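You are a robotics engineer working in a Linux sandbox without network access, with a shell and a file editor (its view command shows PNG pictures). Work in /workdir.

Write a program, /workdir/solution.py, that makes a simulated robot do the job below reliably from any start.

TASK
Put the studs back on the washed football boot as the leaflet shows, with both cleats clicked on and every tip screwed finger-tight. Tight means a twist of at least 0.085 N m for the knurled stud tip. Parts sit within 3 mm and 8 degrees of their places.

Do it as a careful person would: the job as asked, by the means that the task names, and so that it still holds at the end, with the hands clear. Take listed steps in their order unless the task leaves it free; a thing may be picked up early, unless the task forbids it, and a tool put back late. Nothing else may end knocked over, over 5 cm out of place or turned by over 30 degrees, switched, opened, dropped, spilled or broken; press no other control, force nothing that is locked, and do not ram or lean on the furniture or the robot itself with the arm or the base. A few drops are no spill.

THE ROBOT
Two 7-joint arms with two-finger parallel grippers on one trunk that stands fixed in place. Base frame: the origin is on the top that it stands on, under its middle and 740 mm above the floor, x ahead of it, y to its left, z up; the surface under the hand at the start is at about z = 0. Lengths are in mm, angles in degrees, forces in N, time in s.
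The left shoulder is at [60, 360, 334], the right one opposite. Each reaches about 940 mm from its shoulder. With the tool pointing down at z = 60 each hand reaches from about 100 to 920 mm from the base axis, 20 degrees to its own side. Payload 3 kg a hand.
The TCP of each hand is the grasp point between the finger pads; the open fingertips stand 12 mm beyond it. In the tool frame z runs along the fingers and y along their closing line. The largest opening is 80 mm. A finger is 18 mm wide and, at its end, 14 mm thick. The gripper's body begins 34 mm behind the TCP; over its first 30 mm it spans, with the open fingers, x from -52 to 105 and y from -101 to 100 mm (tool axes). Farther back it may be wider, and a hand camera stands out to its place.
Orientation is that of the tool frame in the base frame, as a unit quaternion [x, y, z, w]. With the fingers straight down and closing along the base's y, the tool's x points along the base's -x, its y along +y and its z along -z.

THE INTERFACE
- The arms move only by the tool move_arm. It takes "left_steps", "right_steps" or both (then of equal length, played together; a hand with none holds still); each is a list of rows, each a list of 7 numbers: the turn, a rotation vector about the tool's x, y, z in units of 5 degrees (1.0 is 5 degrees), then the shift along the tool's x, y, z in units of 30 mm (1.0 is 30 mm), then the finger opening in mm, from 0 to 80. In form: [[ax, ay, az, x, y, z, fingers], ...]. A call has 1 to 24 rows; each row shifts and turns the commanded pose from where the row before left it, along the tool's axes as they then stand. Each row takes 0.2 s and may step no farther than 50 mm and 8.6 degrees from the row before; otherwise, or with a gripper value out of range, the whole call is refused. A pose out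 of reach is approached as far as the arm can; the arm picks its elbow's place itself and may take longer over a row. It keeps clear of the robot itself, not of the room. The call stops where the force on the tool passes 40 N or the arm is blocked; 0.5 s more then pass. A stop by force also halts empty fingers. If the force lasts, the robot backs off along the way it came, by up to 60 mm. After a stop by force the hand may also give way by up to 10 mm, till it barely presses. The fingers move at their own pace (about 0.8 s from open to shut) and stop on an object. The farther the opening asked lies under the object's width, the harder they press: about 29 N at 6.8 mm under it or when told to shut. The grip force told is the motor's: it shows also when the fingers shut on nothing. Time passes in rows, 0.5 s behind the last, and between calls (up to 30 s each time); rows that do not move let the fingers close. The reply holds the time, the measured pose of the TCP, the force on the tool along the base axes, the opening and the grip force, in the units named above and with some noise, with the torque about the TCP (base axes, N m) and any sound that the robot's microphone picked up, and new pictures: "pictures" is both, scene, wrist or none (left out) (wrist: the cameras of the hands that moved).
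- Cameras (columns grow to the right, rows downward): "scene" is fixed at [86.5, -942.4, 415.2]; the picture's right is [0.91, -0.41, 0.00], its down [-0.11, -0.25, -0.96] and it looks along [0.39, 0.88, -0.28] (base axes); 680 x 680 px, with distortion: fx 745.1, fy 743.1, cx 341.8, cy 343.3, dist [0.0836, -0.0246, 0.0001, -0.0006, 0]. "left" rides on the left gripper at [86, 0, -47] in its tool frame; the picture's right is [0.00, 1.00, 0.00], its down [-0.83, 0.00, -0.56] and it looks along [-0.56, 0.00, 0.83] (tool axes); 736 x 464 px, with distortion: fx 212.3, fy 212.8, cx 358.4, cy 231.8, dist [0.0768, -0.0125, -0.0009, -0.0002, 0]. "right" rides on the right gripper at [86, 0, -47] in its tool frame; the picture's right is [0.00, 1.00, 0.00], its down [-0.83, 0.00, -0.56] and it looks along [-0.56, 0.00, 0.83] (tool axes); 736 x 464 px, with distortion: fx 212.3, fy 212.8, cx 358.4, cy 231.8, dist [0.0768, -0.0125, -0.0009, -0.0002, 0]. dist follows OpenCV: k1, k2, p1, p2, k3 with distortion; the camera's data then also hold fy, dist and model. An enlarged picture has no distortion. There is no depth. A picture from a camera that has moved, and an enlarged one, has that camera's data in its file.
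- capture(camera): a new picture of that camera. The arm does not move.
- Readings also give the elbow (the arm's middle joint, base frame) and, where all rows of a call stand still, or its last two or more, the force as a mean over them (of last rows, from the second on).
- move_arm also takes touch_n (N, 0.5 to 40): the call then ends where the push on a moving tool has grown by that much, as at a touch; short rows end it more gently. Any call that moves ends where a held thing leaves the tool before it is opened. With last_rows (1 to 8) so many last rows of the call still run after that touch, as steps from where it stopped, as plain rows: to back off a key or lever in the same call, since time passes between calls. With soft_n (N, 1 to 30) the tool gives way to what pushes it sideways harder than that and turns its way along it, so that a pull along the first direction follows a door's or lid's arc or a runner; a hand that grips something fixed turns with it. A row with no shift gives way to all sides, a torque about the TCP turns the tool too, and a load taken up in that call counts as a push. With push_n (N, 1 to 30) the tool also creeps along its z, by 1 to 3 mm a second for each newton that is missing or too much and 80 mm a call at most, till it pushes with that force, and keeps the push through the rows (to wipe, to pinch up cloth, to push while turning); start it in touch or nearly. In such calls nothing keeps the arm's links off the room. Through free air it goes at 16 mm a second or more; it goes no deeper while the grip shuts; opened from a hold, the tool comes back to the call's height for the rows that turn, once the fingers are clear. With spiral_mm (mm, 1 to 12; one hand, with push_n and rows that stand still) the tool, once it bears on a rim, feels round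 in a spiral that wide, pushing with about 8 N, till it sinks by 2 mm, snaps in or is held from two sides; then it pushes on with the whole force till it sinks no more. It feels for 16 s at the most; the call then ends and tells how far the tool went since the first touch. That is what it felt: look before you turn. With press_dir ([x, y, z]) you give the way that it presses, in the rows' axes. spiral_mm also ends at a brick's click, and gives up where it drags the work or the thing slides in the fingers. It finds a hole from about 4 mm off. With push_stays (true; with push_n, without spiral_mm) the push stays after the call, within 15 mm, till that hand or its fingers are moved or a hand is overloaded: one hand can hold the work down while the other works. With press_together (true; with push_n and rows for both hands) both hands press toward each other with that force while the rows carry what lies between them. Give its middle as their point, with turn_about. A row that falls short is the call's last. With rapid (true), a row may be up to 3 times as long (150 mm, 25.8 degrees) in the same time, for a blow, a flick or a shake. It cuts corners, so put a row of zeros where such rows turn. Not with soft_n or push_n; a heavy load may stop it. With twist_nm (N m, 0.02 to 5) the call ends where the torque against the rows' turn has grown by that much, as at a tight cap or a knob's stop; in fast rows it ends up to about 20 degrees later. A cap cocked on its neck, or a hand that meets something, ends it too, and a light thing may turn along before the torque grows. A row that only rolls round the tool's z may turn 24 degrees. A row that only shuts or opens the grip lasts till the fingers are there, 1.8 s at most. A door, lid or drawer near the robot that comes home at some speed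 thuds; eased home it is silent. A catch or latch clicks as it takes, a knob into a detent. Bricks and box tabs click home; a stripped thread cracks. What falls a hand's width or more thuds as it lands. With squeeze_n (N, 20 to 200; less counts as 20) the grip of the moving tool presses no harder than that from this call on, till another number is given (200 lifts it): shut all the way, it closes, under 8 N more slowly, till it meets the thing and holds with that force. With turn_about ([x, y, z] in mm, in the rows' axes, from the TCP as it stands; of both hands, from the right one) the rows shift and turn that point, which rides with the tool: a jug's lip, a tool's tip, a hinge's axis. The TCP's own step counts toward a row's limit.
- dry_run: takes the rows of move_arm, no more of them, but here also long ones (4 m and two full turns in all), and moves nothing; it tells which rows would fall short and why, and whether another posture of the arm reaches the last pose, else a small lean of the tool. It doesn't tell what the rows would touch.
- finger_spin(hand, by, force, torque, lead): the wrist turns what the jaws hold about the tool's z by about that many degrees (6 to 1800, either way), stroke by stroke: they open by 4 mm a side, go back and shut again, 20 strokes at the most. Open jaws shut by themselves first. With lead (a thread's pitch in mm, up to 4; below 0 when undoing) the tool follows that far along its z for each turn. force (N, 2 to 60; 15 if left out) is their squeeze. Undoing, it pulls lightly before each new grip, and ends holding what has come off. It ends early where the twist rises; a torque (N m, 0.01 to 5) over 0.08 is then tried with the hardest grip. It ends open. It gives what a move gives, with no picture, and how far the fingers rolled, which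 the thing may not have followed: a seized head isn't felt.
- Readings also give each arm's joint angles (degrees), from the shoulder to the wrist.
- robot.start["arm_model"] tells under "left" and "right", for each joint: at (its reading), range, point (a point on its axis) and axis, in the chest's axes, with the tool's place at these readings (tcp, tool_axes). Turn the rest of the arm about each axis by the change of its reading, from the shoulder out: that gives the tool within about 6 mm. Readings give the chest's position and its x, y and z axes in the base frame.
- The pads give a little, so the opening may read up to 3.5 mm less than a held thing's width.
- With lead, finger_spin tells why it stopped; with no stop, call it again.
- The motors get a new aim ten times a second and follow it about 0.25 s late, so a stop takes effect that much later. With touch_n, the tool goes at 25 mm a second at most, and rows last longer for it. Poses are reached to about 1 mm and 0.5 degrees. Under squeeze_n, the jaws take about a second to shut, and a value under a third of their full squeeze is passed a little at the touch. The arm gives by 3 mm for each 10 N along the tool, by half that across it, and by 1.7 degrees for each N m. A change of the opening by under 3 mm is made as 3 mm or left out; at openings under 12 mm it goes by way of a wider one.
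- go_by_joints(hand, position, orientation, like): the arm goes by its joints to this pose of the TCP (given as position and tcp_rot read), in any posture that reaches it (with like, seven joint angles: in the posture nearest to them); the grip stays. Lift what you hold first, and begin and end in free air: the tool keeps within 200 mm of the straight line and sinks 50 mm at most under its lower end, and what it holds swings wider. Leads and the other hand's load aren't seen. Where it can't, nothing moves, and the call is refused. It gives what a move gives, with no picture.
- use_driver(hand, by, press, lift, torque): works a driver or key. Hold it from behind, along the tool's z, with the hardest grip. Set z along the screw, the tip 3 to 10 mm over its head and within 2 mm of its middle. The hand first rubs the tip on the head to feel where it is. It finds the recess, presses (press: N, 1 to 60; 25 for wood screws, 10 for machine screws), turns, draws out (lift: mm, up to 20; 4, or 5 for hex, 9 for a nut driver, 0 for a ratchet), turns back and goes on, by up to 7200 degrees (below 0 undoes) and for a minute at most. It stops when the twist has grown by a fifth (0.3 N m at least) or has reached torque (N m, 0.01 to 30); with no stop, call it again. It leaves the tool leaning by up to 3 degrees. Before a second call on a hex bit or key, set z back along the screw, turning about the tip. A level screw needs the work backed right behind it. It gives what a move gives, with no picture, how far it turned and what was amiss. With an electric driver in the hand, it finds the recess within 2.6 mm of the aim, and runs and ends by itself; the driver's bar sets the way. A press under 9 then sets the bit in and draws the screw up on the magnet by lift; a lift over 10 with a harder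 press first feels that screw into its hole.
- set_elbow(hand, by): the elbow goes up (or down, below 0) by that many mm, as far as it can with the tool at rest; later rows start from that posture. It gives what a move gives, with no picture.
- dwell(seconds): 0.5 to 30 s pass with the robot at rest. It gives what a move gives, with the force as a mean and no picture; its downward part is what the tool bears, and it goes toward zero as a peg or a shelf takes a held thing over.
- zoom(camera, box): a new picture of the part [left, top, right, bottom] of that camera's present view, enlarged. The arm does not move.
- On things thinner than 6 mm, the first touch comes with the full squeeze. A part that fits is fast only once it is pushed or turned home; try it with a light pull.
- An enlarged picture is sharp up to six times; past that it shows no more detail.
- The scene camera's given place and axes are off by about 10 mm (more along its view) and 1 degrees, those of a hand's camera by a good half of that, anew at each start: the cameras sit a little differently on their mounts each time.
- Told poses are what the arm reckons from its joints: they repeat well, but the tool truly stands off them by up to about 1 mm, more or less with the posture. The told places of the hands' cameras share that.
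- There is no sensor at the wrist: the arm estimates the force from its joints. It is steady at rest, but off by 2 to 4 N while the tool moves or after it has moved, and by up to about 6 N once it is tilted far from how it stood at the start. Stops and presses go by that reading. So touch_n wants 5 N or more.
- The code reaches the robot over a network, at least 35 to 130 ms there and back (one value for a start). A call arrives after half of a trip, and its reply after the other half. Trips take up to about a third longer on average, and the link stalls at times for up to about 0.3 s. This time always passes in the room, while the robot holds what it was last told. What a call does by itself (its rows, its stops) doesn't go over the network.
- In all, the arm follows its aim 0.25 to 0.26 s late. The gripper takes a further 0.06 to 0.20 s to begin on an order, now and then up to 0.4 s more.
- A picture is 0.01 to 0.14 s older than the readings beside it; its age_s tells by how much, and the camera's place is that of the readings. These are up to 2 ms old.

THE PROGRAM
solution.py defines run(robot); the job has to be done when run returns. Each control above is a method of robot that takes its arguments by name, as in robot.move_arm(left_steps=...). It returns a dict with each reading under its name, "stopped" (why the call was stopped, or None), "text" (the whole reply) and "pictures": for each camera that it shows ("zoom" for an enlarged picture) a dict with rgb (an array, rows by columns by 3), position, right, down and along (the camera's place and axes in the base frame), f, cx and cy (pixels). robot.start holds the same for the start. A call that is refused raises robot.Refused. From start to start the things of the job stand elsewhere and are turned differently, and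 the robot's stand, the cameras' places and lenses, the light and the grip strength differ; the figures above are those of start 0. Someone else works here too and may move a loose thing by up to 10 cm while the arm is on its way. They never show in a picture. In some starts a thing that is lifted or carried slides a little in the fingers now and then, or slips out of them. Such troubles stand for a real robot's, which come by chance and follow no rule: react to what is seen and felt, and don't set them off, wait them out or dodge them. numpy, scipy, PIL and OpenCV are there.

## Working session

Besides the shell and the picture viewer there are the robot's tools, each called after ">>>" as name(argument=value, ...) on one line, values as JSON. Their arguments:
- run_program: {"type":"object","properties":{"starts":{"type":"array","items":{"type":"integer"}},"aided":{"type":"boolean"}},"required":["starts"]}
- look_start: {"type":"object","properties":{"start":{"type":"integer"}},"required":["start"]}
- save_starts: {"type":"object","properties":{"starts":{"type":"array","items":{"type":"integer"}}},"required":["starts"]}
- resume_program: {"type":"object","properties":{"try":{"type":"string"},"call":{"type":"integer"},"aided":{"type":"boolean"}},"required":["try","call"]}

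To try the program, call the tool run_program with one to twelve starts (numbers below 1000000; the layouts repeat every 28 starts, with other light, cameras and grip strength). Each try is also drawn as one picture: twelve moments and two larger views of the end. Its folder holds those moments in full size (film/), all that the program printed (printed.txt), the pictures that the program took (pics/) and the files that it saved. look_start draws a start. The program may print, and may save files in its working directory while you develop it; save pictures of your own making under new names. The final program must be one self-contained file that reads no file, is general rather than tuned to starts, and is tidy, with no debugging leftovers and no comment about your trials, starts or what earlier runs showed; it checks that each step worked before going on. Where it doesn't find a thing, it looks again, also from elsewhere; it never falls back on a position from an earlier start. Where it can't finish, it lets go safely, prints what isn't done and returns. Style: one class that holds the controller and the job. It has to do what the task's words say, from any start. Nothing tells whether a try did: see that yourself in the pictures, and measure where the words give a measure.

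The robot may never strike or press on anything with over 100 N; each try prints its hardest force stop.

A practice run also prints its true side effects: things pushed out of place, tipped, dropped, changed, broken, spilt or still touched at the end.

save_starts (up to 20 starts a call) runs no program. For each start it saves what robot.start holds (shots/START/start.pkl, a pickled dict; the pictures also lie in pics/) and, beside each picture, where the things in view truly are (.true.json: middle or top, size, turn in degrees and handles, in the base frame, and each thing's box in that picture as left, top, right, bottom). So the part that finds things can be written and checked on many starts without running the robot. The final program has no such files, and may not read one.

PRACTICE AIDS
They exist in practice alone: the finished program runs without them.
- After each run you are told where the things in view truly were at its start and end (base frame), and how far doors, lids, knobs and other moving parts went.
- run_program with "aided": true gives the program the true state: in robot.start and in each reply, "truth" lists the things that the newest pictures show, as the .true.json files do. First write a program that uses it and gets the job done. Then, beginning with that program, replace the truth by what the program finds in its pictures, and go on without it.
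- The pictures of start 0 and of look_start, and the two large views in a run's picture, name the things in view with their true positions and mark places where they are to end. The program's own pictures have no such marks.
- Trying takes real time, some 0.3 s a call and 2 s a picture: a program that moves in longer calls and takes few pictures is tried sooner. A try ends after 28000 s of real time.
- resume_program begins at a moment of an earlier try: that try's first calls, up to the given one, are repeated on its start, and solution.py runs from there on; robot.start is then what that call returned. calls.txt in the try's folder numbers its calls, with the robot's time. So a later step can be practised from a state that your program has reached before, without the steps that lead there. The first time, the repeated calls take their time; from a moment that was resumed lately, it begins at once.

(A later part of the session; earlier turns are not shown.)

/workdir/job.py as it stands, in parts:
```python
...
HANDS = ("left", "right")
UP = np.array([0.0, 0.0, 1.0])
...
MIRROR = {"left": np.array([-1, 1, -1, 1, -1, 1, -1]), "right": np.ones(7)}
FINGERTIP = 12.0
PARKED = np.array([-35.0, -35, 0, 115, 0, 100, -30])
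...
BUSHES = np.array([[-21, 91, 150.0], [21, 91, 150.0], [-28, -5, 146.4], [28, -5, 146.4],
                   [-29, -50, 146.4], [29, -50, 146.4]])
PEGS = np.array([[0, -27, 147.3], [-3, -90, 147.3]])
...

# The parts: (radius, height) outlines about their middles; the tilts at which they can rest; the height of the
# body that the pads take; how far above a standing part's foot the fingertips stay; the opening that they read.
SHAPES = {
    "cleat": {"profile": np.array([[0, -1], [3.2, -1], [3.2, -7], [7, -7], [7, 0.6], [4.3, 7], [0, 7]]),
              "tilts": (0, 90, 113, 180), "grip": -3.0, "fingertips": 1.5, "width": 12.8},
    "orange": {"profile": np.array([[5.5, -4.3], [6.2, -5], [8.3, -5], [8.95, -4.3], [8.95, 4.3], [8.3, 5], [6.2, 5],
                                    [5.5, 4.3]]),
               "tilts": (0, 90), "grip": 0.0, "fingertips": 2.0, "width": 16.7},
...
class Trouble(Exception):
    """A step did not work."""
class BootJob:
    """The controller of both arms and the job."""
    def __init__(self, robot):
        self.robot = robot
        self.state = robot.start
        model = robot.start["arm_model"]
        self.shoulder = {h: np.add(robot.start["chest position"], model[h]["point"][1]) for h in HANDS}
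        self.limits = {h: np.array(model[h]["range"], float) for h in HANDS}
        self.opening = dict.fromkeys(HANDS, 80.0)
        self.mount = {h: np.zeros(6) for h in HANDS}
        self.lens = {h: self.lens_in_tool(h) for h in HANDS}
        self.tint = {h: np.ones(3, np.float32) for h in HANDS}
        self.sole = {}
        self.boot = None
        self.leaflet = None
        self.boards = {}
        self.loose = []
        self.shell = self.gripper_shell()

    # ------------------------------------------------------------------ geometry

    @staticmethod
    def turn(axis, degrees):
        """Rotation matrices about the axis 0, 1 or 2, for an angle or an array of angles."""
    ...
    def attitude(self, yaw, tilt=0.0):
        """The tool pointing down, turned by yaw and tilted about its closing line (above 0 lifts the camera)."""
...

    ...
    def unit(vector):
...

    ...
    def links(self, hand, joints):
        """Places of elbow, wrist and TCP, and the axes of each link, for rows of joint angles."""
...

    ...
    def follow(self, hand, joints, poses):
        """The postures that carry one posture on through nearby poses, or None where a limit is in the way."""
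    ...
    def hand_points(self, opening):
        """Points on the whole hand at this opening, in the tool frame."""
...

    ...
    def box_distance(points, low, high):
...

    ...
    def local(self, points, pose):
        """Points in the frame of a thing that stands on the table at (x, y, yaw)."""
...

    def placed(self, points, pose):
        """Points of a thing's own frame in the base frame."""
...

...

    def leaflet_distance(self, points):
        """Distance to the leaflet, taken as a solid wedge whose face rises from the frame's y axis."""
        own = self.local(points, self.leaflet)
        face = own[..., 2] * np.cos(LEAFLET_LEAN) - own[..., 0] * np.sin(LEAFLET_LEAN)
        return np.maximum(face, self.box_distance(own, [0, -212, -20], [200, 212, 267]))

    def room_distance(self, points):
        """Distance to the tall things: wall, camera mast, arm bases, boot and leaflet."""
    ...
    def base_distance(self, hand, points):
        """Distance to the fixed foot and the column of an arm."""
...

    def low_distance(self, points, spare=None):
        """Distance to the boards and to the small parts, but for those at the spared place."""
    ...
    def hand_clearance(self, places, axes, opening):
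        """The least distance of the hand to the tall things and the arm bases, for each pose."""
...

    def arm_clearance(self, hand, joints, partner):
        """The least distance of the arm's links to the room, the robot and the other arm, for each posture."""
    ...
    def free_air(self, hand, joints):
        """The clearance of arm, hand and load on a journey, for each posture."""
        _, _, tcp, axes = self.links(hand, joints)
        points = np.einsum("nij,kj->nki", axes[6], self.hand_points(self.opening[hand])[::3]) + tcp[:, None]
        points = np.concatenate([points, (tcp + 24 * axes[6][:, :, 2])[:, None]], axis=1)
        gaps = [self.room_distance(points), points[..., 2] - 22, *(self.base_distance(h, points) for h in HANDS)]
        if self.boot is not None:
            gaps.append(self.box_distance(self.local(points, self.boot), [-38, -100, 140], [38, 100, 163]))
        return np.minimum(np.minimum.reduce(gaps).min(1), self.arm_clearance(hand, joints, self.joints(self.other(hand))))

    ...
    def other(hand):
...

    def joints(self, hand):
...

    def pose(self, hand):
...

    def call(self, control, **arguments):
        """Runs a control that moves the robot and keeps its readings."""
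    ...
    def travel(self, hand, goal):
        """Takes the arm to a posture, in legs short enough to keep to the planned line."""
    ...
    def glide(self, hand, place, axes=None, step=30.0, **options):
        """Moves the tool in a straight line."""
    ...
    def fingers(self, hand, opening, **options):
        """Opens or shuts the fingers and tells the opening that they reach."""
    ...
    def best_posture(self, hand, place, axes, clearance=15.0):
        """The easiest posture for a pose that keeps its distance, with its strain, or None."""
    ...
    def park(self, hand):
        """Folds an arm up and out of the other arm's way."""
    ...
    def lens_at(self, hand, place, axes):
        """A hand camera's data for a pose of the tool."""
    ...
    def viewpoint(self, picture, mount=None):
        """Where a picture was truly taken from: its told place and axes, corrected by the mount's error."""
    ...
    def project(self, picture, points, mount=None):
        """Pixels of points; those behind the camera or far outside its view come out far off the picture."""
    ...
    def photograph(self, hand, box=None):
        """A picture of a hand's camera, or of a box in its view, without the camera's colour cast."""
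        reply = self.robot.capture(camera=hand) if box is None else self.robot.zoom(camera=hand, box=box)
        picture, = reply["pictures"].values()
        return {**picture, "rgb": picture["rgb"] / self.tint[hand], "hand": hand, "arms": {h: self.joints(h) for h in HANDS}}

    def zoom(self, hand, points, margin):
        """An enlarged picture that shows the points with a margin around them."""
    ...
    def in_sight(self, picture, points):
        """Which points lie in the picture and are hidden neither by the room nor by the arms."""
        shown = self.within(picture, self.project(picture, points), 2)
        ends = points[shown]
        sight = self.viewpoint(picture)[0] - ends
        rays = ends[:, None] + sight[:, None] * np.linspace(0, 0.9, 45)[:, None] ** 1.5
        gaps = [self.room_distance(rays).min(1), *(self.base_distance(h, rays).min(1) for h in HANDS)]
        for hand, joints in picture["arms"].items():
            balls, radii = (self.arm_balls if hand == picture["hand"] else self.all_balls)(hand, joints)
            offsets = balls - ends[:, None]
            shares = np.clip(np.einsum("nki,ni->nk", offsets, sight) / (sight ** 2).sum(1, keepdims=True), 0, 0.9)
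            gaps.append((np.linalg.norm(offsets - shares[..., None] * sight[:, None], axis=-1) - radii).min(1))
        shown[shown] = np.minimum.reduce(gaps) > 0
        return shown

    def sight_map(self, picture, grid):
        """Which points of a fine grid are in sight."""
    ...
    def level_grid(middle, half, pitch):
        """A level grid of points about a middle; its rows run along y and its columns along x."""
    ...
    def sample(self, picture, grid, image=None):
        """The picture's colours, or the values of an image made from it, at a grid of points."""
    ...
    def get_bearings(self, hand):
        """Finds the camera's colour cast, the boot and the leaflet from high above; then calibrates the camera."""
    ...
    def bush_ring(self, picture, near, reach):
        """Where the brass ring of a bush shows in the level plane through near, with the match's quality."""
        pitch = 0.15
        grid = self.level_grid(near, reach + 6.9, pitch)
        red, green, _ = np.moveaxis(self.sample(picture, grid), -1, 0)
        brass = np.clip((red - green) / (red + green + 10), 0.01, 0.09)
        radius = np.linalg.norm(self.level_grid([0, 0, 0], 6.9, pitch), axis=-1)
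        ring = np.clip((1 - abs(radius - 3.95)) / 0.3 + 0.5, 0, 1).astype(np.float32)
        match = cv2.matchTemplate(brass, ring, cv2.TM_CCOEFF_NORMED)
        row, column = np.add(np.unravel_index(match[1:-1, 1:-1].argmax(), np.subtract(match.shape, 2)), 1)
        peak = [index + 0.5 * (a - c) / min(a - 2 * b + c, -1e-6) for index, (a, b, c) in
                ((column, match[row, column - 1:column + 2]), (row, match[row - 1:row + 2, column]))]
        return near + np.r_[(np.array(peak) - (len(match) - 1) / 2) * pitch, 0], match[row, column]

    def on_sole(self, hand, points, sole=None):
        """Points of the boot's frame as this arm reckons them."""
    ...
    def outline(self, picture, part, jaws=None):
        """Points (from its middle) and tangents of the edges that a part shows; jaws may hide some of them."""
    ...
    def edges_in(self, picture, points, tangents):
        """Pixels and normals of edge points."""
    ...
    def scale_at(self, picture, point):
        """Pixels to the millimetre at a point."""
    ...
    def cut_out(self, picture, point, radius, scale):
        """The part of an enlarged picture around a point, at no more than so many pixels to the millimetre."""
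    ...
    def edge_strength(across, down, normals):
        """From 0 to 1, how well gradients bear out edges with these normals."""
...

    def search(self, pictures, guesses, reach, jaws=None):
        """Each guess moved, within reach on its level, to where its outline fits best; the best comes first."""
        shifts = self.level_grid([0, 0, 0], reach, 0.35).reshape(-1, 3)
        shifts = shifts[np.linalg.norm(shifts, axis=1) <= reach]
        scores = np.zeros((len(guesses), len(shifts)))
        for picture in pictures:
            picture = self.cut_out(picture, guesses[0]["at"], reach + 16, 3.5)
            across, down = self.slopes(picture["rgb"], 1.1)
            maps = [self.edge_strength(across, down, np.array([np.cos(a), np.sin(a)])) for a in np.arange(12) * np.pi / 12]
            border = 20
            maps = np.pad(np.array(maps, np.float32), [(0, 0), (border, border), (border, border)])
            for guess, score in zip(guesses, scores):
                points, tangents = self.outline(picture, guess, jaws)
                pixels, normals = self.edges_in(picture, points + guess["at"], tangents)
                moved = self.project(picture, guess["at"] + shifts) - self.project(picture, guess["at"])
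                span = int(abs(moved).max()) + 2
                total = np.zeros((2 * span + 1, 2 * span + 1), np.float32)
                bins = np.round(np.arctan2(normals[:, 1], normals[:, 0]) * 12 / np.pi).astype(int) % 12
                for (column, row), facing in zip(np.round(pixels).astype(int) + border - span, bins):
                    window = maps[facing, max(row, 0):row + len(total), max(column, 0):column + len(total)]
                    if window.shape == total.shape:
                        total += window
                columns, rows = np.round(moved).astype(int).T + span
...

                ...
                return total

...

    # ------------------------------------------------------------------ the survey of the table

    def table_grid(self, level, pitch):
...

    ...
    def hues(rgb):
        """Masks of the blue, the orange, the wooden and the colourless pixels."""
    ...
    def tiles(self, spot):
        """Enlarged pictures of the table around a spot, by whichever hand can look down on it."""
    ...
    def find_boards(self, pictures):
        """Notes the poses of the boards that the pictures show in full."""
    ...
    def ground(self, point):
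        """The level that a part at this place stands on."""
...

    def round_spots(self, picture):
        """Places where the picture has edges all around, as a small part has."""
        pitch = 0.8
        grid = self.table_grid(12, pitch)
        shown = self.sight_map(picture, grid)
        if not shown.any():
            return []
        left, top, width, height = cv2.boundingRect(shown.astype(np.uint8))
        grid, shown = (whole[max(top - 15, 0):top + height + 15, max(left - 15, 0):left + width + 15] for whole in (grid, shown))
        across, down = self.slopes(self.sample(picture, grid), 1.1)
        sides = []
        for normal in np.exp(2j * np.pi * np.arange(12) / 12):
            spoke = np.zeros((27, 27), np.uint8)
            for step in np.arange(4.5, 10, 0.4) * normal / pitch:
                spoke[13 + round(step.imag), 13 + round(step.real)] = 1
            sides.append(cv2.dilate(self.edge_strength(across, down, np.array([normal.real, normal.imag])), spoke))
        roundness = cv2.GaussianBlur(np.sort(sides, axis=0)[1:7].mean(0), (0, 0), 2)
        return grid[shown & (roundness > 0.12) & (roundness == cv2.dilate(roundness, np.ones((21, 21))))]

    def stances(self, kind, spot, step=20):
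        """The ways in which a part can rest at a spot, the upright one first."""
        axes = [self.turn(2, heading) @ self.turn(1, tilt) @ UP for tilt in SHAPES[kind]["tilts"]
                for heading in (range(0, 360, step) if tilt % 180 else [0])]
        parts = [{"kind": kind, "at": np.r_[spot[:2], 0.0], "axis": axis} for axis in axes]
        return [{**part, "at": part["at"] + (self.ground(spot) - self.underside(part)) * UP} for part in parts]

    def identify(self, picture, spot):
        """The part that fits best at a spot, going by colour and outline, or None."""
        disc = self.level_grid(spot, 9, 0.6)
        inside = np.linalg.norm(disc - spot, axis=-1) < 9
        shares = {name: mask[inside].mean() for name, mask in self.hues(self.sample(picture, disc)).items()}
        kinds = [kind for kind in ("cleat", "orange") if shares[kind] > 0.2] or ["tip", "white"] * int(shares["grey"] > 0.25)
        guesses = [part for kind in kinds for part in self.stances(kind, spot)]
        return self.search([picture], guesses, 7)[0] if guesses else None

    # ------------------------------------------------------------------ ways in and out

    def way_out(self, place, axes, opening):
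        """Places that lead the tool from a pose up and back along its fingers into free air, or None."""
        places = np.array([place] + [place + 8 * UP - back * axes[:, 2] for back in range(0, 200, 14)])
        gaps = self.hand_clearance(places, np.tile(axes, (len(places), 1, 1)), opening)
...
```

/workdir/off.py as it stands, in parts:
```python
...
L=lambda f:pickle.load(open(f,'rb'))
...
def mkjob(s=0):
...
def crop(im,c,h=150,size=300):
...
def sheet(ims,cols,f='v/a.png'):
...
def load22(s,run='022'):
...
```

View /workdir/v/a.png

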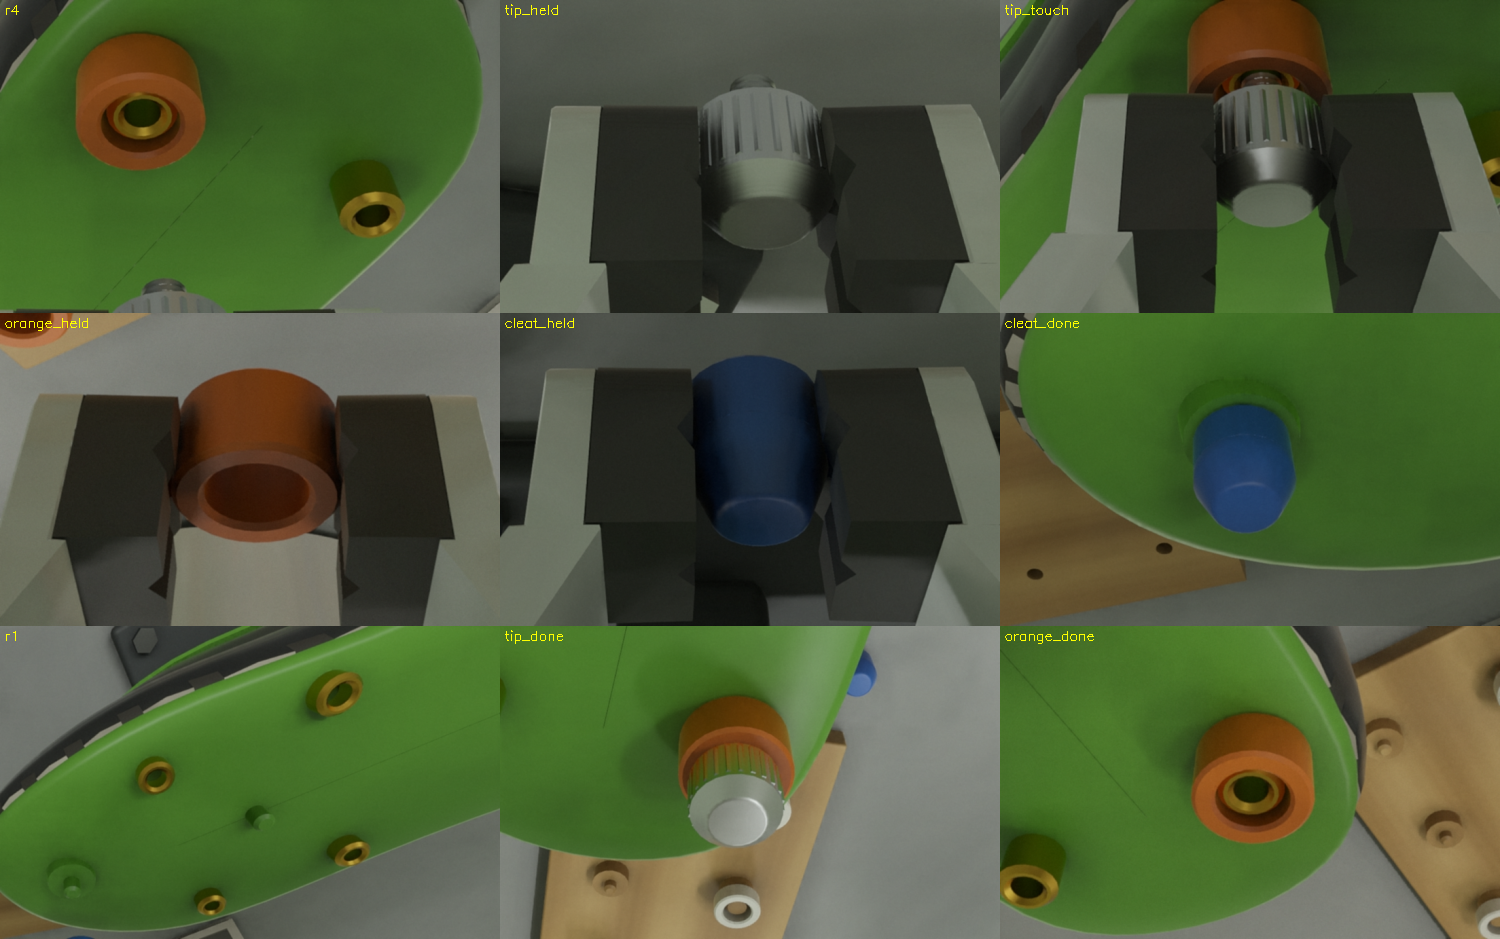

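```bash
cd /workdir && cp job.py v/job_ctx3.py && python - <<'EOF'
s=open('job.py').read()
a=s.index('    def round_spots(')
s=s[:a]+'''    def round_spots(self, picture):
        """Places where the picture has edges all around, as a small part has, each with its roundness."""
        pitch = 0.8
        grid = self.table_grid(12, pitch)
        shown = self.sight_map(picture, grid)
        if not shown.any():
            return []
        left, top, width, height = cv2.boundingRect(shown.astype(np.uint8))
        grid, shown = (whole[max(top - 15, 0):top + height + 15, max(left - 15, 0):left + width + 15] for whole in (grid, shown))
        across, down = self.slopes(self.sample(picture, grid), 1.5)
        sides = []
        for normal in np.exp(2j * np.pi * np.arange(12) / 12):
            spoke = np.zeros((27, 27), np.uint8)
            for step in np.arange(4.5, 10, 0.4) * normal / pitch:
                spoke[13 + round(step.imag), 13 + round(step.real)] = 1
            sides.append(cv2.dilate(self.edge_strength(across, down, np.array([normal.real, normal.imag])), spoke))
        roundness = cv2.GaussianBlur(np.sort(sides, axis=0)[1:7].mean(0), (0, 0), 2)
        peaks = shown & (roundness > 0.47) & (roundness == cv2.dilate(roundness, np.ones((21, 21))))
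        return zip(grid[peaks], roundness[peaks])

    def stances(self, kind, spot, step):
        """The ways in which a part can rest at a spot, the upright one first."""
        axes = [self.turn(2, heading) @ self.turn(1, tilt) @ UP for tilt in SHAPES[kind]["tilts"]
                for heading in (range(0, 360, step) if tilt % 180 else [0])]
        return [self.resting(kind, spot, axis) for axis in axes]

    def resting(self, kind, spot, axis):
        """A part with this axis that rests on the ground at a spot."""
        part = {"kind": kind, "at": np.r_[spot[:2], 0.0], "axis": axis}
        return {**part, "at": part["at"] + (self.ground(spot) - self.underside(part)) * UP}

    @staticmethod
    def underside(part):
        """The height of a part's lowest point."""
        radius, level = SHAPES[part["kind"]]["profile"].T
        upright = part["axis"][2]
        return part["at"][2] + (level * upright - radius * np.sqrt(max(1 - upright ** 2, 0))).min()

    @staticmethod
    def tilt_of(part):
        return int(round(np.degrees(np.arccos(np.clip(part["axis"][2], -1, 1)))))

    def kinds_at(self, picture, spot):
        """The kinds of part that the colours around a spot allow."""
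        shares = {name: mask.mean() for name, mask in self.hues(self.sample(picture, self.level_grid(spot, 8, 0.6))).items()}
        return [kind for kind in ("cleat", "orange") if shares[kind] > 0.15] or ["tip", "white"] * int(shares["grey"] > 0.2)

    def parts_in(self, picture):
        """The parts that a picture from high above shows. It can't tell how they rest, so they count as upright."""
        eye = self.viewpoint(picture)[0]
        found = []
        for spot, roundness in self.round_spots(picture):
            on_bolt = np.linalg.norm(self.placed(BOLTS, self.boot) - spot, axis=1).min() < 13
            spot = spot + (eye - spot) * (self.ground(spot) + 7 - spot[2]) / (eye[2] - spot[2])
            guesses = [part for kind in self.kinds_at(picture, spot) for part in self.stances(kind, spot, 45)]
            if guesses and not on_bolt:
                best = max(self.search(picture, guesses, 10), key=lambda part: part["fit"] - self.tilt_of(part) % 180 / 900
                           * (part["kind"] != "tip"))
                if best["fit"] > 0.4:
                    found.append({**self.resting(best["kind"], best["at"], UP), "merit": best["fit"] + roundness})
        return found

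    def survey(self, spots):
        """Looks down at the table around the spots and brings the lists of boards and parts up to date."""
        pictures = [picture for spot in spots for picture in self.tiles(np.r_[spot[:2], 0])]
        self.find_boards(pictures)
        around = 15 * np.array([[1, 1, 0], [1, -1, 0], [-1, 1, 0], [-1, -1, 0]])
        unseen = [part for part in self.loose if not any(self.in_sight(p, part["at"] + around).all() for p in pictures)]
        found = sorted(unseen + [part for picture in pictures for part in self.parts_in(picture)], key=lambda p: -p["merit"])
        self.loose = []
        for part in found:
            if all(np.linalg.norm((part["at"] - known["at"])[:2]) > 15 for known in self.loose):
                self.loose.append(part)

    def examine(self, hand, part):
        """Looks closely at a listed part and lists it anew. Tells what it is and how it rests, or None if it is gone."""
        picture = self.zoom(hand, part["at"], 24)
        self.loose = [known for known in self.loose if known is not part]
        guesses = [guess for kind in self.kinds_at(picture, part["at"]) for guess in self.stances(kind, part["at"], 12)]
        if not guesses:
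            return None
        ranked = self.search(picture, guesses, 10)
        likeliest = {(guess["kind"], self.tilt_of(guess)): guess for guess in ranked[::-1]}
        picture = self.cut_out(picture, part["at"], 24, 8)
        best = max((self.refine(picture, guess, np.diag([3, 3, 0.1]), UP if self.tilt_of(guess) % 180 else None)
                    for guess in ranked[1:6] + list(likeliest.values())), key=lambda fitted: fitted["fit"])
        if best["fit"] < 0.36:
            return None
        self.loose.append({**self.resting(best["kind"], best["at"], best["axis"]), "merit": 2.0})
        return self.loose[-1]

    # ------------------------------------------------------------------ ways in and out

    def way_out(self, place, axes, opening):
        """Places that lead the tool from a pose up and back along its fingers into free air, or None."""
        places = np.array([place] + [place + 8 * UP - back * axes[:, 2] for back in range(0, 200, 14)])
        gaps = self.hand_clearance(places, np.tile(axes, (len(places), 1, 1)), opening)
        free = np.flatnonzero(gaps[4:] > 28)
        return (places[:free[0] + 5], gaps[:free[0] + 5].min()) if len(free) else None

    def access(self, hand, place, axes, opening, spare):
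        """The plan for a hand to bring the tool to a pose near the table or the boards without touching, or None."""
        points = self.hand_points(opening) @ axes.T + place
        low = min(points[:len(self.shell), 2].min() - 1, *(self.low_distance(points + shift, spare).min() + 1
                                                           for shift in (0, 8 * UP, 8 * UP - 14 * axes[:, 2])))
        way = self.way_out(place, axes, opening) if low > 1.4 else None
        plan = way and way[1] > 5 and self.reach(hand, way[0], axes)
        return {**plan, "opening": opening, "cost": plan["cost"] + 12 / way[1] + 2 / low} if plan else None

    def reach(self, hand, places, axes):
        """The plan for an arm to come in along the places, which are listed from the inside out, or None."""
        posture = self.best_posture(hand, places[0], axes, clearance=8)
        chain = posture and self.follow(hand, posture[0], [(place, axes) for place in places[1:]])
        if chain is None or self.arm_clearance(hand, chain, PARKED).min() < 8:
            return None
        return {"hand": hand, "places": places, "axes": axes, "door": chain[-1], "cost": posture[1]}

    @staticmethod
    def cheapest(plans):
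        return min(filter(None, plans), key=lambda plan: plan["cost"], default=None)

    def enter(self, plan):
        """Brings the tool in along a plan, till it is a short way from the end."""
        hand = plan["hand"]
        self.park(self.other(hand))
        self.travel(hand, plan["door"])
        self.inside[hand] = plan
        self.glide(hand, plan["places"][4], plan["axes"])

    def leave(self, hand):
        """Takes the tool back out into free air."""
        plan, self.inside[hand] = self.inside[hand], None
        if plan:
            self.ease(hand)
            place = self.pose(hand)[0]
            if place[2] < plan["places"][1][2]:
                self.glide(hand, place + 9 * UP)
            self.glide(hand, plan["places"][-1])

    def ease(self, hand):
        """Backs off upward till the tool no longer presses."""
        for _ in range(3):
            push = self.state[f"{hand}_ft_force"][2]
            if push > 5:
                self.glide(hand, self.pose(hand)[0] + 0.33 * push * UP)

    def settle(self, hand, place, axes=None):
        """Moves the tool to a pose in free air, and trims what the joints' friction leaves."""
        for _ in range(4):
            self.glide(hand, place, axes)
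            if np.linalg.norm((self.pose(hand)[0] - place)[:2]) < 0.35:
                break

    def feel_down(self, hand, level):
        """Lowers the tool to a level or till it touches, and tells whether it touched."""
        return bool(self.glide(hand, np.r_[self.pose(hand)[0][:2], level], step=2, touch_n=6)["stopped"])

    # ------------------------------------------------------------------ gripping and regripping

    def in_tool(self, part, place, axes):
        return {**part, "at": (part["at"] - place) @ axes, "axis": part["axis"] @ axes}

    def in_room(self, held, place, axes):
        return {**held, "at": place + axes @ held["at"], "axis": axes @ held["axis"]}

    @staticmethod
    def lean_of(held):
        """The tilt of the tool at which a held part stands upright."""
        return np.degrees(np.arctan2(held["axis"][0], -held["axis"][2]))

    @staticmethod
    def pad_depth(axes):
        """How far the pads' lowest corner lies under the TCP."""
        return -(np.array([[-9, 0, 10], [-7, 0, FINGERTIP], [7, 0, FINGERTIP], [9, 0, 10]]) @ axes[2]).min()

    def plan_grip(self, hand, part, yaw, tilt):
        """The plan to grip a part's round body: in the pads' grooves if it is in line with them, else beside them."""
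        shape, axes = SHAPES[part["kind"]], self.attitude(yaw, tilt)
        straight = tilt == 0 and self.tilt_of(part) == 0
        aside = -2.5 if self.tilt_of(part) == 90 else -5.5 * np.sign(tilt)
        place = part["at"] + shape["grip"] * part["axis"] - aside * axes[:, 0]
        level = self.underside(part) + (shape["fingertips"] if straight else 1.2) + self.pad_depth(axes)
        place = place - max((place[2] - level) / axes[2, 2], 0 if straight else 8.5) * axes[:, 2]
        plan = self.access(hand, place, axes, shape["width"] + 10, part["at"])
        if plan is None:
            return None
        sight = np.linspace(part["at"], self.lens_at(hand, plan["places"][4], axes)["position"], 30)[1:]
        hidden = min(self.room_distance(sight).min(), self.low_distance(sight[1:], part["at"]).min()) < 6
        return {**plan, "part": part, "yaw": yaw, "tilt": tilt, "straight": straight,
                "held": self.in_tool(part, place, axes), "cost": plan["cost"] + 6 * hidden}

    def grips(self, part, hands, tilts):
        """The best grip for each hand and tilt; those that hold the part most nearly upright come first."""
        if self.tilt_of(part) % 180:
            heading = np.degrees(np.arctan2(*part["axis"][1::-1]))
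            groups = [[heading], [heading + 180]]
        else:
            groups = [range(0, 360, 15)]
        plans = [self.cheapest(self.plan_grip(hand, part, yaw, tilt) for yaw in yaws)
                 for hand, tilt, yaws in itertools.product(hands, tilts, groups)]
        return sorted(filter(None, plans), key=lambda plan: abs(self.lean_of(plan["held"])) / 6 + plan["cost"])

    def free_spots(self, spare):
        """Places with room to set a part down: on the table, the roomiest first, and then on the block."""
        spots = self.level_grid([400, self.boot[1], 5], (240, 480), 40).reshape(-1, 3)
        room = np.minimum.reduce([self.room_distance(spots + 90 * UP) - 25, self.room_distance(spots),
                                  1.5 * self.low_distance(spots, spare),
                                  *(self.base_distance(hand, spots) - 60 for hand in HANDS)])
        stretch = np.max([np.linalg.norm((spots - self.shoulder[hand])[:, :2], axis=1) for hand in HANDS], axis=0)
        order = np.argsort(stretch / 5 - np.minimum(room, 110))
        spots = list(spots[order][room[order] > 50][::2][:24])
        if "block" in self.boards:
            rim = np.array([[x, y, 45] for x in (-64, -25, 25, 64) for y in (-38, 0, 38) if abs(x) == 64 or y])
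            spots += [spot for spot in self.placed(rim, self.boards["block"])
                      if all(np.linalg.norm((spot - part["at"])[:2]) > 30 for part in self.loose)]
        return spots

    def releases(self, hand, held, upright, spare=None):
        """Plans to set a held part down, upright or else as near to lying as the hand can tilt."""
        lean = self.lean_of(held)
        if upright:
            slack = 4 if held["kind"] == "tip" else 18
            tilts = [lean] + [np.sign(lean) * (abs(lean) - slack)] * int(abs(lean) > 30)
        else:
            tilts = [np.clip(lean - np.copysign(90, lean), -28, 44)]
        for tilt, spot in itertools.product(tilts, self.free_spots(spare)):
            plans = []
            for yaw in range(0, 360, 30):
                axes = self.attitude(yaw, tilt)
                part = self.resting(held["kind"], spot, axes @ held["axis"])
                place = part["at"] - axes @ held["at"]
                place[2] = max(place[2], self.ground(spot) + self.pad_depth(axes) + 0.6)
                plan = self.access(hand, place, axes, SHAPES[held["kind"]]["width"] + 10, spare)
                if plan:
                    rests = min(SHAPES[held["kind"]]["tilts"], key=lambda tilt: abs(tilt - self.tilt_of(part)))
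                    axis = self.turn(2, np.degrees(np.arctan2(*part["axis"][1::-1]))) @ self.turn(1, rests) @ UP
                    plans.append({**plan, "part": {**self.resting(held["kind"], spot, axis), "merit": 2.0}})
            yield from sorted(plans, key=lambda plan: plan["cost"])[:1 if upright else 3]

    def plan_release(self, hand, held, hands, upright, spare=None):
        """A plan to set a held part down so that it is a step nearer to a straight grip by one of the hands, or None."""
        if upright and not -50 < self.lean_of(held) < 60:
            return None
        for plan in itertools.islice(self.releases(hand, held, upright, spare), 30):
            part = plan["part"]
            if upright and self.grips(part, hands, [0]) or not upright and (self.tilt_of(part) > 90 or any(
                    self.plan_release(grip["hand"], grip["held"], HANDS, True, spare)
                    for grip in self.grips(part, HANDS, TILTS[-2:]))):
                return plan
        return None

    def plan_fetch(self, parts, hands):
        """The plan for a straight grip on one of the parts, else for a grip that leads to one, else None."""
        for part in parts:
            plans = self.grips(part, hands, [0]) if self.tilt_of(part) == 0 else []
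            if plans:
                return plans[0]
        for part in parts:
            plans = self.grips(part, HANDS, TILTS)
            for upright, plan in itertools.product((True, False), plans):
                takers = HANDS if self.tilt_of(part) else hands
                if self.plan_release(plan["hand"], plan["held"], takers, upright, part["at"]):
                    return plan
        return None

    def choose(self, kind, hands):
        """The plan for the next grip on a part of this kind; it looks further afield if none is listed."""
        for lookouts in [[], *LOOKOUTS]:
            if len(lookouts):
                self.survey(self.boot[:2] + lookouts)
            plan = self.plan_fetch([part for part in self.loose if part["kind"] == kind], hands)
            if plan:
                return plan
        raise Trouble(f"no {NAMES[kind]} is to be found within reach")

    def pick(self, plan):
        """Grips a part after a close look. Tells the plan as it went, or None if the look showed something else."""
        hand, listed = plan["hand"], plan["part"]
        self.fingers(hand, plan["opening"])
        self.enter(plan)
        part = self.examine(hand, listed)
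        if part and part["kind"] == listed["kind"] and part["axis"] @ listed["axis"] > 0.96:
            swing = np.angle(complex(*part["axis"][:2]) * complex(*listed["axis"][:2]).conjugate(), deg=True)
            plan = self.plan_grip(hand, part, plan["yaw"] + swing * bool(self.tilt_of(part) % 180), plan["tilt"])
        else:
            plan = None
        if plan is None:
            self.leave(hand)
            if part is None:
                self.survey([listed["at"]])
            return None
        self.inside[hand] = plan
        self.settle(hand, plan["places"][1], plan["axes"])
        self.feel_down(hand, plan["places"][0][2])
        if self.pose(hand)[0][2] > plan["places"][0][2] + 1.5:
            raise Trouble(f"the fingers met something beside the {NAMES[part['kind']]}")
        if abs(self.fingers(hand, 0) - SHAPES[part["kind"]]["width"] - 0.3) > 1.8:
            self.fingers(hand, plan["opening"])
            raise Trouble(f"the fingers missed the {NAMES[part['kind']]}")
        self.loose = [known for known in self.loose if known is not part]
        held = self.in_tool(part, *self.pose(hand))
        self.held[hand] = {**held, "at": held["at"] * [1, 0, 1]}
        self.leave(hand)
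        return plan

    def check_grip(self, hand):
        """Looks at the part in the fingers and notes how it sits there."""
        place, axes = self.pose(hand)
        if self.state[f"{hand}_width"] < 5:
            raise Trouble(f"the {NAMES[self.held[hand]['kind']]} has slipped out")
        part = self.in_room(self.held[hand], place, axes)
        jaws = place, axes, self.state[f"{hand}_width"]
        picture = self.cut_out(self.zoom(hand, part["at"], 14), part["at"], 18, 9)
        guesses = [{**part, "axis": Rotation.from_rotvec(swing * axes[:, 1], degrees=True).apply(part["axis"])}
                   for swing in (0, -10, 10, -20, 20, -35, 35)]
        guesses = self.search(picture, guesses, 6, jaws, axes[:, :2].T * [[1], [0.15]])
        part = max((self.refine(picture, guess, (axes * [3, 0.6, 0.3]).T, axes[:, 1], jaws) for guess in guesses[:3]),
                   key=lambda fitted: fitted["fit"])
        self.held[hand] = self.in_tool(part, place, axes)
        return self.held[hand]

    def put_aside(self, hand, hands):
        """Sets the held part down where it can be gripped better."""
        held = self.check_grip(hand)
        plan = (self.plan_release(hand, held, hands, True) or self.plan_release(hand, held, HANDS, True)
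                or self.plan_release(hand, held, HANDS, False) or next(self.releases(hand, held, False), None))
        if plan is None:
            raise Trouble(f"there is no room to set the {NAMES[held['kind']]} down")
        self.enter(plan)
        self.glide(hand, plan["places"][1], plan["axes"])
        self.feel_down(hand, plan["places"][0][2] - 1.5)
        self.fingers(hand, plan["opening"])
        self.held[hand] = None
        self.loose.insert(0, plan["part"])
        self.leave(hand)

    def fetch(self, kind, hands):
        """Gets a part of this kind upright into one of the hands, and tells which."""
        for _ in range(12):
            plan = self.pick(self.choose(kind, hands))
            if plan and plan["straight"] and plan["hand"] in hands:
                return plan["hand"]
            if plan:
                self.put_aside(plan["hand"], hands)
        raise Trouble(f"no {NAMES[kind]} could be gripped upright")

    # ------------------------------------------------------------------ the work on the sole

    def plan_seat(self, hand, kind, seat):
        """The plan to come straight down on a seat, for a tip with room to roll the wrist, or None."""
        places = self.on_sole(hand, seat) + np.outer([12, 20, 30, 42, 58, 72], UP)
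        inward = self.unit(self.placed(np.array([0, -20, 0]), self.boot) - places[0] * [1, 1, 0])
        plans = []
        for yaw in range(0, 360, 20):
            plan = self.reach(hand, places, self.attitude(yaw))
            if plan is None:
                continue
            rolled = np.tile(self.follow(hand, plan["door"], [(place, plan["axes"]) for place in places[::-1]])[-1], (9, 1))
            if kind == "tip":
                rolled[:, 6] = np.linspace(*STROKE[hand], 9)
            _, _, tcp, axes = self.links(hand, rolled)
            if self.arm_clearance(hand, rolled, PARKED).min() > 8 and self.hand_clearance(tcp + 25 * UP, axes[6], 24).min() > 20:
                awkward = abs(plan["door"][6] - STROKE[hand][0]) / 50 if kind == "tip" else -0.5 * inward @ plan["axes"][:, 0]
                plans.append({**plan, "cost": plan["cost"] + awkward})
        return self.cheapest(plans)

    def sight_seat(self, hand, seat):
        """Finds the boot anew by the open bushes nearest to a seat, and tells where the seat is."""
        bushes = sorted((bush for bush in BUSHES if ("tip", *bush) not in self.done),
                        key=lambda bush: np.linalg.norm(bush - seat))
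        bushes = np.array(bushes[:1 if (bushes[0] == seat).all() else 4])
        picture = self.zoom(hand, self.on_sole(hand, bushes), 20)
        rings = [(bush, *self.bush_ring(picture, self.on_sole(hand, bush), 9)) for bush in bushes]
        pairs = np.array([(self.on_sole(hand, bush), ring) for bush, ring, quality in rings if quality > 0.5])
        if len(pairs) < (len(bushes) + 1) // 2:
            raise Trouble("the bushes are not where they were")
        expected, seen = (pairs @ [1, 1j, 0]).T
        spin = np.exp(1j * np.angle(np.vdot(expected - expected.mean(), seen) + 1))
        for sole in [self.boot, *self.sole.values()]:
            middle = (complex(*sole[:2]) - expected.mean()) * spin + seen.mean()
            sole[:3] = middle.real, middle.imag, sole[2] + np.angle(spin, deg=True)
        return self.on_sole(hand, seat)

    def foot_level(self, hand):
        """The height of the held part's foot in the boot's frame."""
        return self.underside(self.in_room(self.held[hand], *self.pose(hand))) - self.sole[hand][3]

    def offer(self, hand, seat):
        """Lowers the held part onto a seat till it touches, and tells how far its foot is under the seat's top."""
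        plan, kind = self.inside[hand], self.held[hand]["kind"]
        held = self.check_grip(hand)
        if held["fit"] < 0.3 or abs(held["at"][0]) > 1.8 or abs(self.lean_of(held)) > 6:
            raise Trouble(f"the {NAMES[kind]} has shifted in the fingers")
        self.held[hand] = held = {**held, "at": held["at"] * [0.6, 0, 1], "axis": -UP}
        top = seat[2] + (0 if kind == "cleat" else RIM)
        place = self.sight_seat(hand, seat) - plan["axes"] @ held["at"]
        place[2] = self.pose(hand)[0][2] - self.foot_level(hand) + top
        self.settle(hand, place + (7 if kind == "tip" else 4) * UP, plan["axes"])
        self.feel_down(hand, place[2] - 10)
        return top - self.foot_level(hand)

    def press(self, hand, force, **options):
        """Pushes along the tool with a steady force, and tells whether something snapped."""
        reply = self.call("move_arm", **{f"{hand}_steps": [[0.0] * 6 + [self.opening[hand]]] * 6}, push_n=force, **options)
        return "snap" in reply["text"] or "click" in reply["text"]

    def let_go(self, hand):
        """Opens the fingers around a part on the sole."""
        self.ease(hand)
        self.fingers(hand, SHAPES[self.held[hand]["kind"]]["width"] + 7)
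        self.held[hand] = None

    def click_on(self, hand, seat):
        """Puts the held cleat on its peg and presses till it snaps."""
        if self.offer(hand, seat) < 1.5:
            self.press(hand, 8, spiral_mm=3)
        if seat[2] - self.foot_level(hand) < 1.5:
            raise Trouble("the cleat did not find its peg")
        if not any(self.press(hand, force) for force in (10, 14, 18, 22, 26, 31)):
            raise Trouble("the cleat did not click")
        self.let_go(hand)

    def slip_on(self, hand, seat):
        """Slips the held collar over its bush."""
        if self.offer(hand, seat) < 2:
            self.press(hand, 8, spiral_mm=3)
        if seat[2] + RIM - self.foot_level(hand) < 2:
            raise Trouble("the collar did not go over its bush")
        self.let_go(hand)

    def roll(self, hand, to, lead):
        """Rolls the wrist's last joint to an angle, while the tool follows a thread of this pitch."""
        angle = (to - self.joints(hand)[6]) * MIRROR[hand][6]
        count = int(abs(angle) / 23) + 1
        row = [0, 0, angle / count / 5, 0, 0, lead * angle / count / 360 / 30, self.opening[hand]]
        self.call("move_arm", **{f"{hand}_steps": [row] * count})
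        return angle

    def screw_in(self, hand, seat):
        """Starts the held tip in its bush, runs it down and tightens it."""
        if abs(self.offer(hand, seat)) > 2:
            raise Trouble("the tip did not come to its bush")
        start, end = STROKE[hand]
        middle = self.pose(hand)[0]
        self.glide(hand, middle - 1.0 * UP)
        turned = self.roll(hand, end, PITCH)
        self.held[hand] = None
        while turned < 900:
            self.fingers(hand, 19)
            self.roll(hand, start, 0)
            self.settle(hand, middle - PITCH * turned / 360 * UP)
            self.fingers(hand, 0)
            turned += self.roll(hand, end, PITCH)
        self.fingers(hand, 19)
        self.roll(hand, start + 0.2 * (end - start), 0)
        self.settle(hand, middle - (PITCH * turned / 360 - 0.5) * UP)
        for _ in range(4):
            if self.call("finger_spin", hand=hand, by=360, force=60, torque=TIGHT, lead=PITCH)["stopped"]:
                break
        self.opening[hand] = 21.0

    def top_level(self, hand, seat):
        """Feels with shut fingertips for the top of what is on a seat."""
        place = self.pose(hand)[0]
        self.glide(hand, np.r_[place[:2], seat[2] + 24 + FINGERTIP])
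        self.fingers(hand, 0)
        self.feel_down(hand, seat[2] + FINGERTIP)
        return self.pose(hand)[0][2] - FINGERTIP - self.sole[hand][3]

    def mount_part(self, kind, seat):
        """Puts one part on its seat."""
        plans = {hand: self.plan_seat(hand, kind, seat) for hand in self.sole}
        hands = [hand for hand, plan in plans.items() if plan]
        hand = self.fetch(kind, hands)
        self.enter(plans[hand])
        {"cleat": self.click_on, "tip": self.screw_in}.get(kind, self.slip_on)(hand, seat)
        self.top_level(hand, seat)
        self.leave(hand)
        self.done.add((kind, *seat))

    def recover(self):
        """Gets both hands out and empty after a step that did not work."""
        for hand in HANDS:
            self.leave(hand)
            if self.held[hand] and self.state[f"{hand}_width"] > 5:
                self.put_aside(hand, HANDS)
            elif self.held[hand]:
                self.held[hand] = None
                self.survey([self.pose(hand)[0]])

    def run(self):
        for hand in HANDS:
            self.get_bearings(hand)
        self.survey(self.boot[:2] + LOOKOUTS[0])
        for kind, seat in STEPS:
            for _ in range(4):
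                try:
                    self.mount_part(kind, seat)
                    break
                except Trouble as trouble:
                    print(trouble)
                    self.recover()
            else:
                return
        for hand in HANDS:
            self.park(hand)


def run(robot):
    BootJob(robot).run()
'''
# single-picture search and refine
a=s.index('    def search('); b=s.index('    # ------------------------------------------------------------------ the survey')
s=s[:a]+'''    def search(self, picture, guesses, reach, jaws=None, plane=np.eye(3)[:2]):
        """Each guess moved, within reach in a plane, to where its outline fits best; the best comes first."""
        shifts = self.level_grid([0, 0, 0], reach, 0.35).reshape(-1, 3)[:, :2]
        shifts = shifts[np.linalg.norm(shifts, axis=1) <= reach] @ plane
        picture = self.cut_out(picture, guesses[0]["at"], reach + 16, 3.5)
        across, down = self.slopes(picture["rgb"], 1.1)
        maps = [self.edge_strength(across, down, np.array([np.cos(a), np.sin(a)])) for a in np.arange(12) * np.pi / 12]
        border = 20
        maps = np.pad(np.array(maps, np.float32), [(0, 0), (border, border), (border, border)])
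        moved = self.project(picture, guesses[0]["at"] + shifts) - self.project(picture, guesses[0]["at"])
        span = int(abs(moved).max()) + 2
        columns, rows = np.round(moved).astype(int).T + span
        found = []
        for guess in guesses:
            points, tangents = self.outline(picture, guess, jaws)
            pixels, normals = self.edges_in(picture, points + guess["at"], tangents)
            total = np.zeros((2 * span + 1, 2 * span + 1), np.float32)
            bins = np.round(np.arctan2(normals[:, 1], normals[:, 0]) * 12 / np.pi).astype(int) % 12
            for (column, row), facing in zip(np.round(pixels).astype(int) + border - span, bins):
                window = maps[facing, max(row, 0):row + len(total), max(column, 0):column + len(total)]
                if window.shape == total.shape:
                    total += window
            score = total[rows, columns] / max(len(pixels), 20)
            found.append({**guess, "at": guess["at"] + shifts[score.argmax()], "fit": score.max()})
        return sorted(found, key=lambda part: -part["fit"])

    def refine(self, picture, part, play, hinge=None, jaws=None):
        """The part's pose fitted finely; play holds its likely shifts as rows, and it may turn about the hinge."""
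        freedoms = 3 + (hinge is not None)
        values, sizes = np.zeros(freedoms), np.linalg.norm(play, axis=1)

        def posed(values):
            spin = Rotation.from_rotvec(np.zeros(3) if hinge is None else hinge * values[3] * 8, degrees=True)
            return part["at"] + values[:3] @ self.unit(play), spin.as_matrix()

        def fit(values):
            middle, spin = posed(values)
            pixels, normals = self.edges_in(picture, middle + points @ spin.T, tangents @ spin.T)
            across, down = (cv2.remap(slope, pixels[None].astype(np.float32), None, cv2.INTER_LINEAR)[0] for slope in slopes)
            return self.edge_strength(across, down, normals).mean()

        for blur in (0.3, 0.15):
            middle, spin = posed(values)
            points, tangents = np.array(self.outline(picture, {**part, "at": middle, "axis": spin @ part["axis"]}, jaws)) @ spin
            if len(points) < 10:
                return {**part, "fit": 0.0}
            slopes = self.slopes(picture["rgb"], max(0.9, blur * self.scale_at(picture, middle)))
            simplex = np.vstack([values, values + 1.5 * blur * np.eye(freedoms)])
            values = minimize(lambda v: 0.01 * ((v[:3] / sizes) ** 2).sum() - fit(v), values, method="Nelder-Mead",
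                              options={"initial_simplex": simplex, "xatol": 0.02, "fatol": 1e-3}).x
        middle, spin = posed(values)
        return {**part, "at": middle, "axis": spin @ part["axis"], "fit": fit(values)}

'''+s[b:]
s=s.replace('''# The parts: (radius''','''BOLTS = np.array([[x, y, 12] for x in (-38, 38) for y in (-9, 119)])
RIM = 1.1

# The leaflet's steps, in their order.
STEPS = [(kind, seat) for kind, seats in (("cleat", PEGS), ("orange", BUSHES[:2]), ("tip", BUSHES[:2]),
                                          ("white", BUSHES[2:]), ("tip", BUSHES[2:])) for seat in seats]
NAMES = {"cleat": "cleat", "orange": "orange collar", "white": "white collar", "tip": "tip"}
# Screwing: the thread's pitch, the twist that is asked for (N m), and the last joint's angles over a stroke.
PITCH = 0.8
TIGHT = 0.1
STROKE = {"left": (65, -165), "right": (-165, 65)}
# Tilts of the tool for grips at the table, and places to look down on, from the boot's middle.
TILTS = (0, 14, -14, 26, -26, 36, 44, 47)
LOOKOUTS = [np.array([[-100, 0], [70, 250], [120, 0], [70, -250]]),
            np.array([[-90, 170], [170, 150], [170, -150], [-90, -170]]),
            np.array([[20, 430], [230, 380], [300, 100], [20, -430]])]

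# The parts: (radius''')
s=s.replace('''        self.loose = []
        self.shell''','''        self.loose = []
        self.done = set()
        self.held = dict.fromkeys(HANDS)
        self.inside = dict.fromkeys(HANDS)
        self.shell''')
s=s.replace('''brass = np.clip((red - green) / (red + green + 10), 0.01, 0.09)''','''brass = np.interp((red - green) / (red + green + 10), [0.01, 0.09, 0.2, 0.3], [0, 1, 1, 0]).astype(np.float32)''')
s=s.replace('''        gaps = [self.room_distance(rays).min(1), *(self.base_distance(h, rays).min(1) for h in HANDS)]
''','''        lens = self.lens[picture["hand"]]
        in_tool = -sight @ self.viewpoint(picture)[1] @ [lens["right"], lens["down"], lens["along"]]
        gaps = [self.room_distance(rays).min(1), self.stud_distance(rays).min(1),
                *(self.base_distance(h, rays).min(1) for h in HANDS),
                np.where(abs(in_tool[:, 1]) < -in_tool[:, 0] * (picture["opening"] / 2 + 26) / 77,
                         in_tool[:, 2] + 0.85 * in_tool[:, 0], 1)]
''')
s=s.replace('''"hand": hand, "arms": {h: self.joints(h) for h in HANDS}}''','''"hand": hand, "opening": self.opening[hand],
                "arms": {h: self.joints(h) for h in HANDS}}''')
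s=s.replace('''            gaps.append(self.box_distance(self.local(points, self.boot), [-38, -100, 140], [38, 100, 163]))
''','''            gaps.append(self.stud_distance(points))
''')
s=s.replace('''    def leaflet_distance(''','''    def stud_distance(self, points):
        """Distance to the space that the studs take up."""
        return self.box_distance(self.local(points, self.boot), [-38, -100, 140], [38, 100, 164])

    def leaflet_distance(''')
open('job.py','w').write(s)
EOF
cat > t14.py <<'EOF'
from off import *
KIND=lambda n:'tip' if 'tip' in n else 'cleat' if 'cleat' in n else n.split()[0]
for s in (8,11,16,20,24):
    j,d=load22(s); T=[t for t in d['truth'] if t['size'][0]<30]; C=np.array([t['centre'] for t in T],float); t0=time.time()
    for p in d['tiles']: p['opening']=80
    j.tiles=lambda spot:d['tiles']; j.survey([np.zeros(2)])
    dd=np.linalg.norm(np.array([p['at'][:2] for p in j.loose])[:,None]-C[None,:,:2],axis=-1)
    print(s,len(T),len(j.loose),round(time.time()-t0),'err',dd.min(0).round(1),'false',[(p['kind'],p['at'].round(),round(p['merit'],2)) for p,x in zip(j.loose,dd) if x.min()>6 or KIND(T[x.argmin()]['name'])!=p['kind']],'min merit',min(p['merit'] for p,x in zip(j.loose,dd) if x.min()<6))
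    pickle.dump(j.loose,open(f'v/loose{s}.pkl','wb'))
j=mkjob(0)
for f,k in (('014_start0/r4',[0,1]),('014_start0/r3',[0,1]),('012_start0/r1',[2,3,4,5])):
    p=L(f'runs/{f}.pkl'); j.mount[p['hand']]=p['mount']; j.sole[p['hand']]=p['sole']
    for i in k:
        n=j.on_sole(p['hand'],BUSHES[i]); r,q=j.bush_ring(p,n,9); print(f,i,(r-n).round(2),round(q,2))
EOF
python t14.py
```

```text
8 14 18 14 err [1.4 1.7 1.6 1.7 1.1 1.7 2.  1.5 2.3 3.8 4.6 0.5 1.1 1.6] false [('orange', array([392., 288.,  21.]), np.float64(1.07)), ('tip', array([376., 126.,   8.]), np.float64(1.05)), ('tip', array([455., 126.,   8.]), np.float64(1.01)), ('tip', array([ 346., -166.,   26.]), np.float64(1.0))] min merit 1.216543092640117
11 14 15 13 err [0.6 1.1 1.1 1.5 1.1 0.4 1.2 1.4 4.9 0.8 1.1 0.8 1.3 0.7] false [('tip', array([337., -69.,   8.]), np.float64(1.0))] min merit 1.294716603048396
16 14 15 12 err [3.6 2.5 0.3 1.  0.1 0.5 2.4 2.4 1.  1.8 1.7 2.  2.  1.4] false [('white', array([ 373., -199.,    4.]), np.float64(1.37))] min merit 1.4321957147698339
20 14 15 14 err [2.1 1.9 1.3 7.6 1.  2.  2.1 2.1 1.5 2.  0.9 1.  2.1 0.8] false [('tip', array([ 412., -218.,    8.]), np.float64(1.37)), ('white', array([ 366., -248.,    4.]), np.float64(1.27))] min merit 1.219079868826305
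24 14 20 13 err [6.2 5.9 0.2 1.  0.9 0.3 6.  5.5 9.3 3.3 3.1 3.8 0.7 5.5] false [('orange', array([291., 277.,  21.]), np.float64(1.64)), ('cleat', array([219., 175.,   7.]), np.float64(1.53)), ('white', array([353.,  98.,   4.]), np.float64(1.44)), ('tip', array([391.,  42.,   8.]), np.float64(1.28)), ('white', array([ 375., -306.,    4.]), np.float64(1.21)), ('white', array([ 376., -282.,    4.]), np.float64(1.19)), ('white', array([328., -73.,   4.]), np.float64(1.15)), ('white', array([359., 211.,   4.]), np.float64(1.12)), ('tip', array([ 283., -207.,    8.]), np.float64(0.99))] min merit 1.2166621764349907
014_start0/r4 0 [-0.28 -0.64  0.  ] 0.55
014_start0/r4 1 [-0.75 -0.56  0.  ] 0.86
014_start0/r3 0 [0.   0.53 0.  ] 0.89
014_start0/r3 1 [0.03 0.46 0.  ] 0.78
012_start0/r1 2 [0.62 0.34 0.  ] 0.9
012_start0/r1 3 [0.83 0.3  0.  ] 0.86
012_start0/r1 4 [0.43 0.11 0.  ] 0.85
012_start0/r1 5 [0.46 0.12 0.  ] 0.87
numpy/_core/_methods.py:134: RuntimeWarning: overflow encountered in reduce
  ret = umr_sum(arr, axis, dtype, out, keepdims, where=where)
```

```bash
cd /workdir && cat > t15.py <<'EOF'
from off import *
KIND=lambda n:'tip' if 'tip' in n else 'cleat' if 'cleat' in n else n.split()[0]
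ims=[]
for s in (8,11,16,20,24):
    j,d=load22(s); T=[t for t in d['truth'] if t['size'][0]<30]; C=np.array([t['centre'] for t in T],float); t0=time.time()
    for ip,p in enumerate(d['tiles']):
        p['opening']=80
        for f in j.parts_in(p):
            x=np.linalg.norm(C[:,:2]-f['at'][:2],axis=1)
            if x.min()>4.5 or KIND(T[x.argmin()]['name'])!=f['kind']:
                im=crop(np.clip(p['rgb'][...,::-1]*1.3,0,255).astype('uint8'),j.project(p,f['at']),25*j.scale_at(p,f['at']),110)
                cv2.putText(im,f"{s} {f['kind'][0]} {f['merit']:.2f} {x.min():.0f}",(1,10),0,.37,(0,255,255)); ims.append(im)
print(len(ims)); sheet(ims[:70],14)
EOF
python t15.py 2>/dev/null
```

```text
60
```

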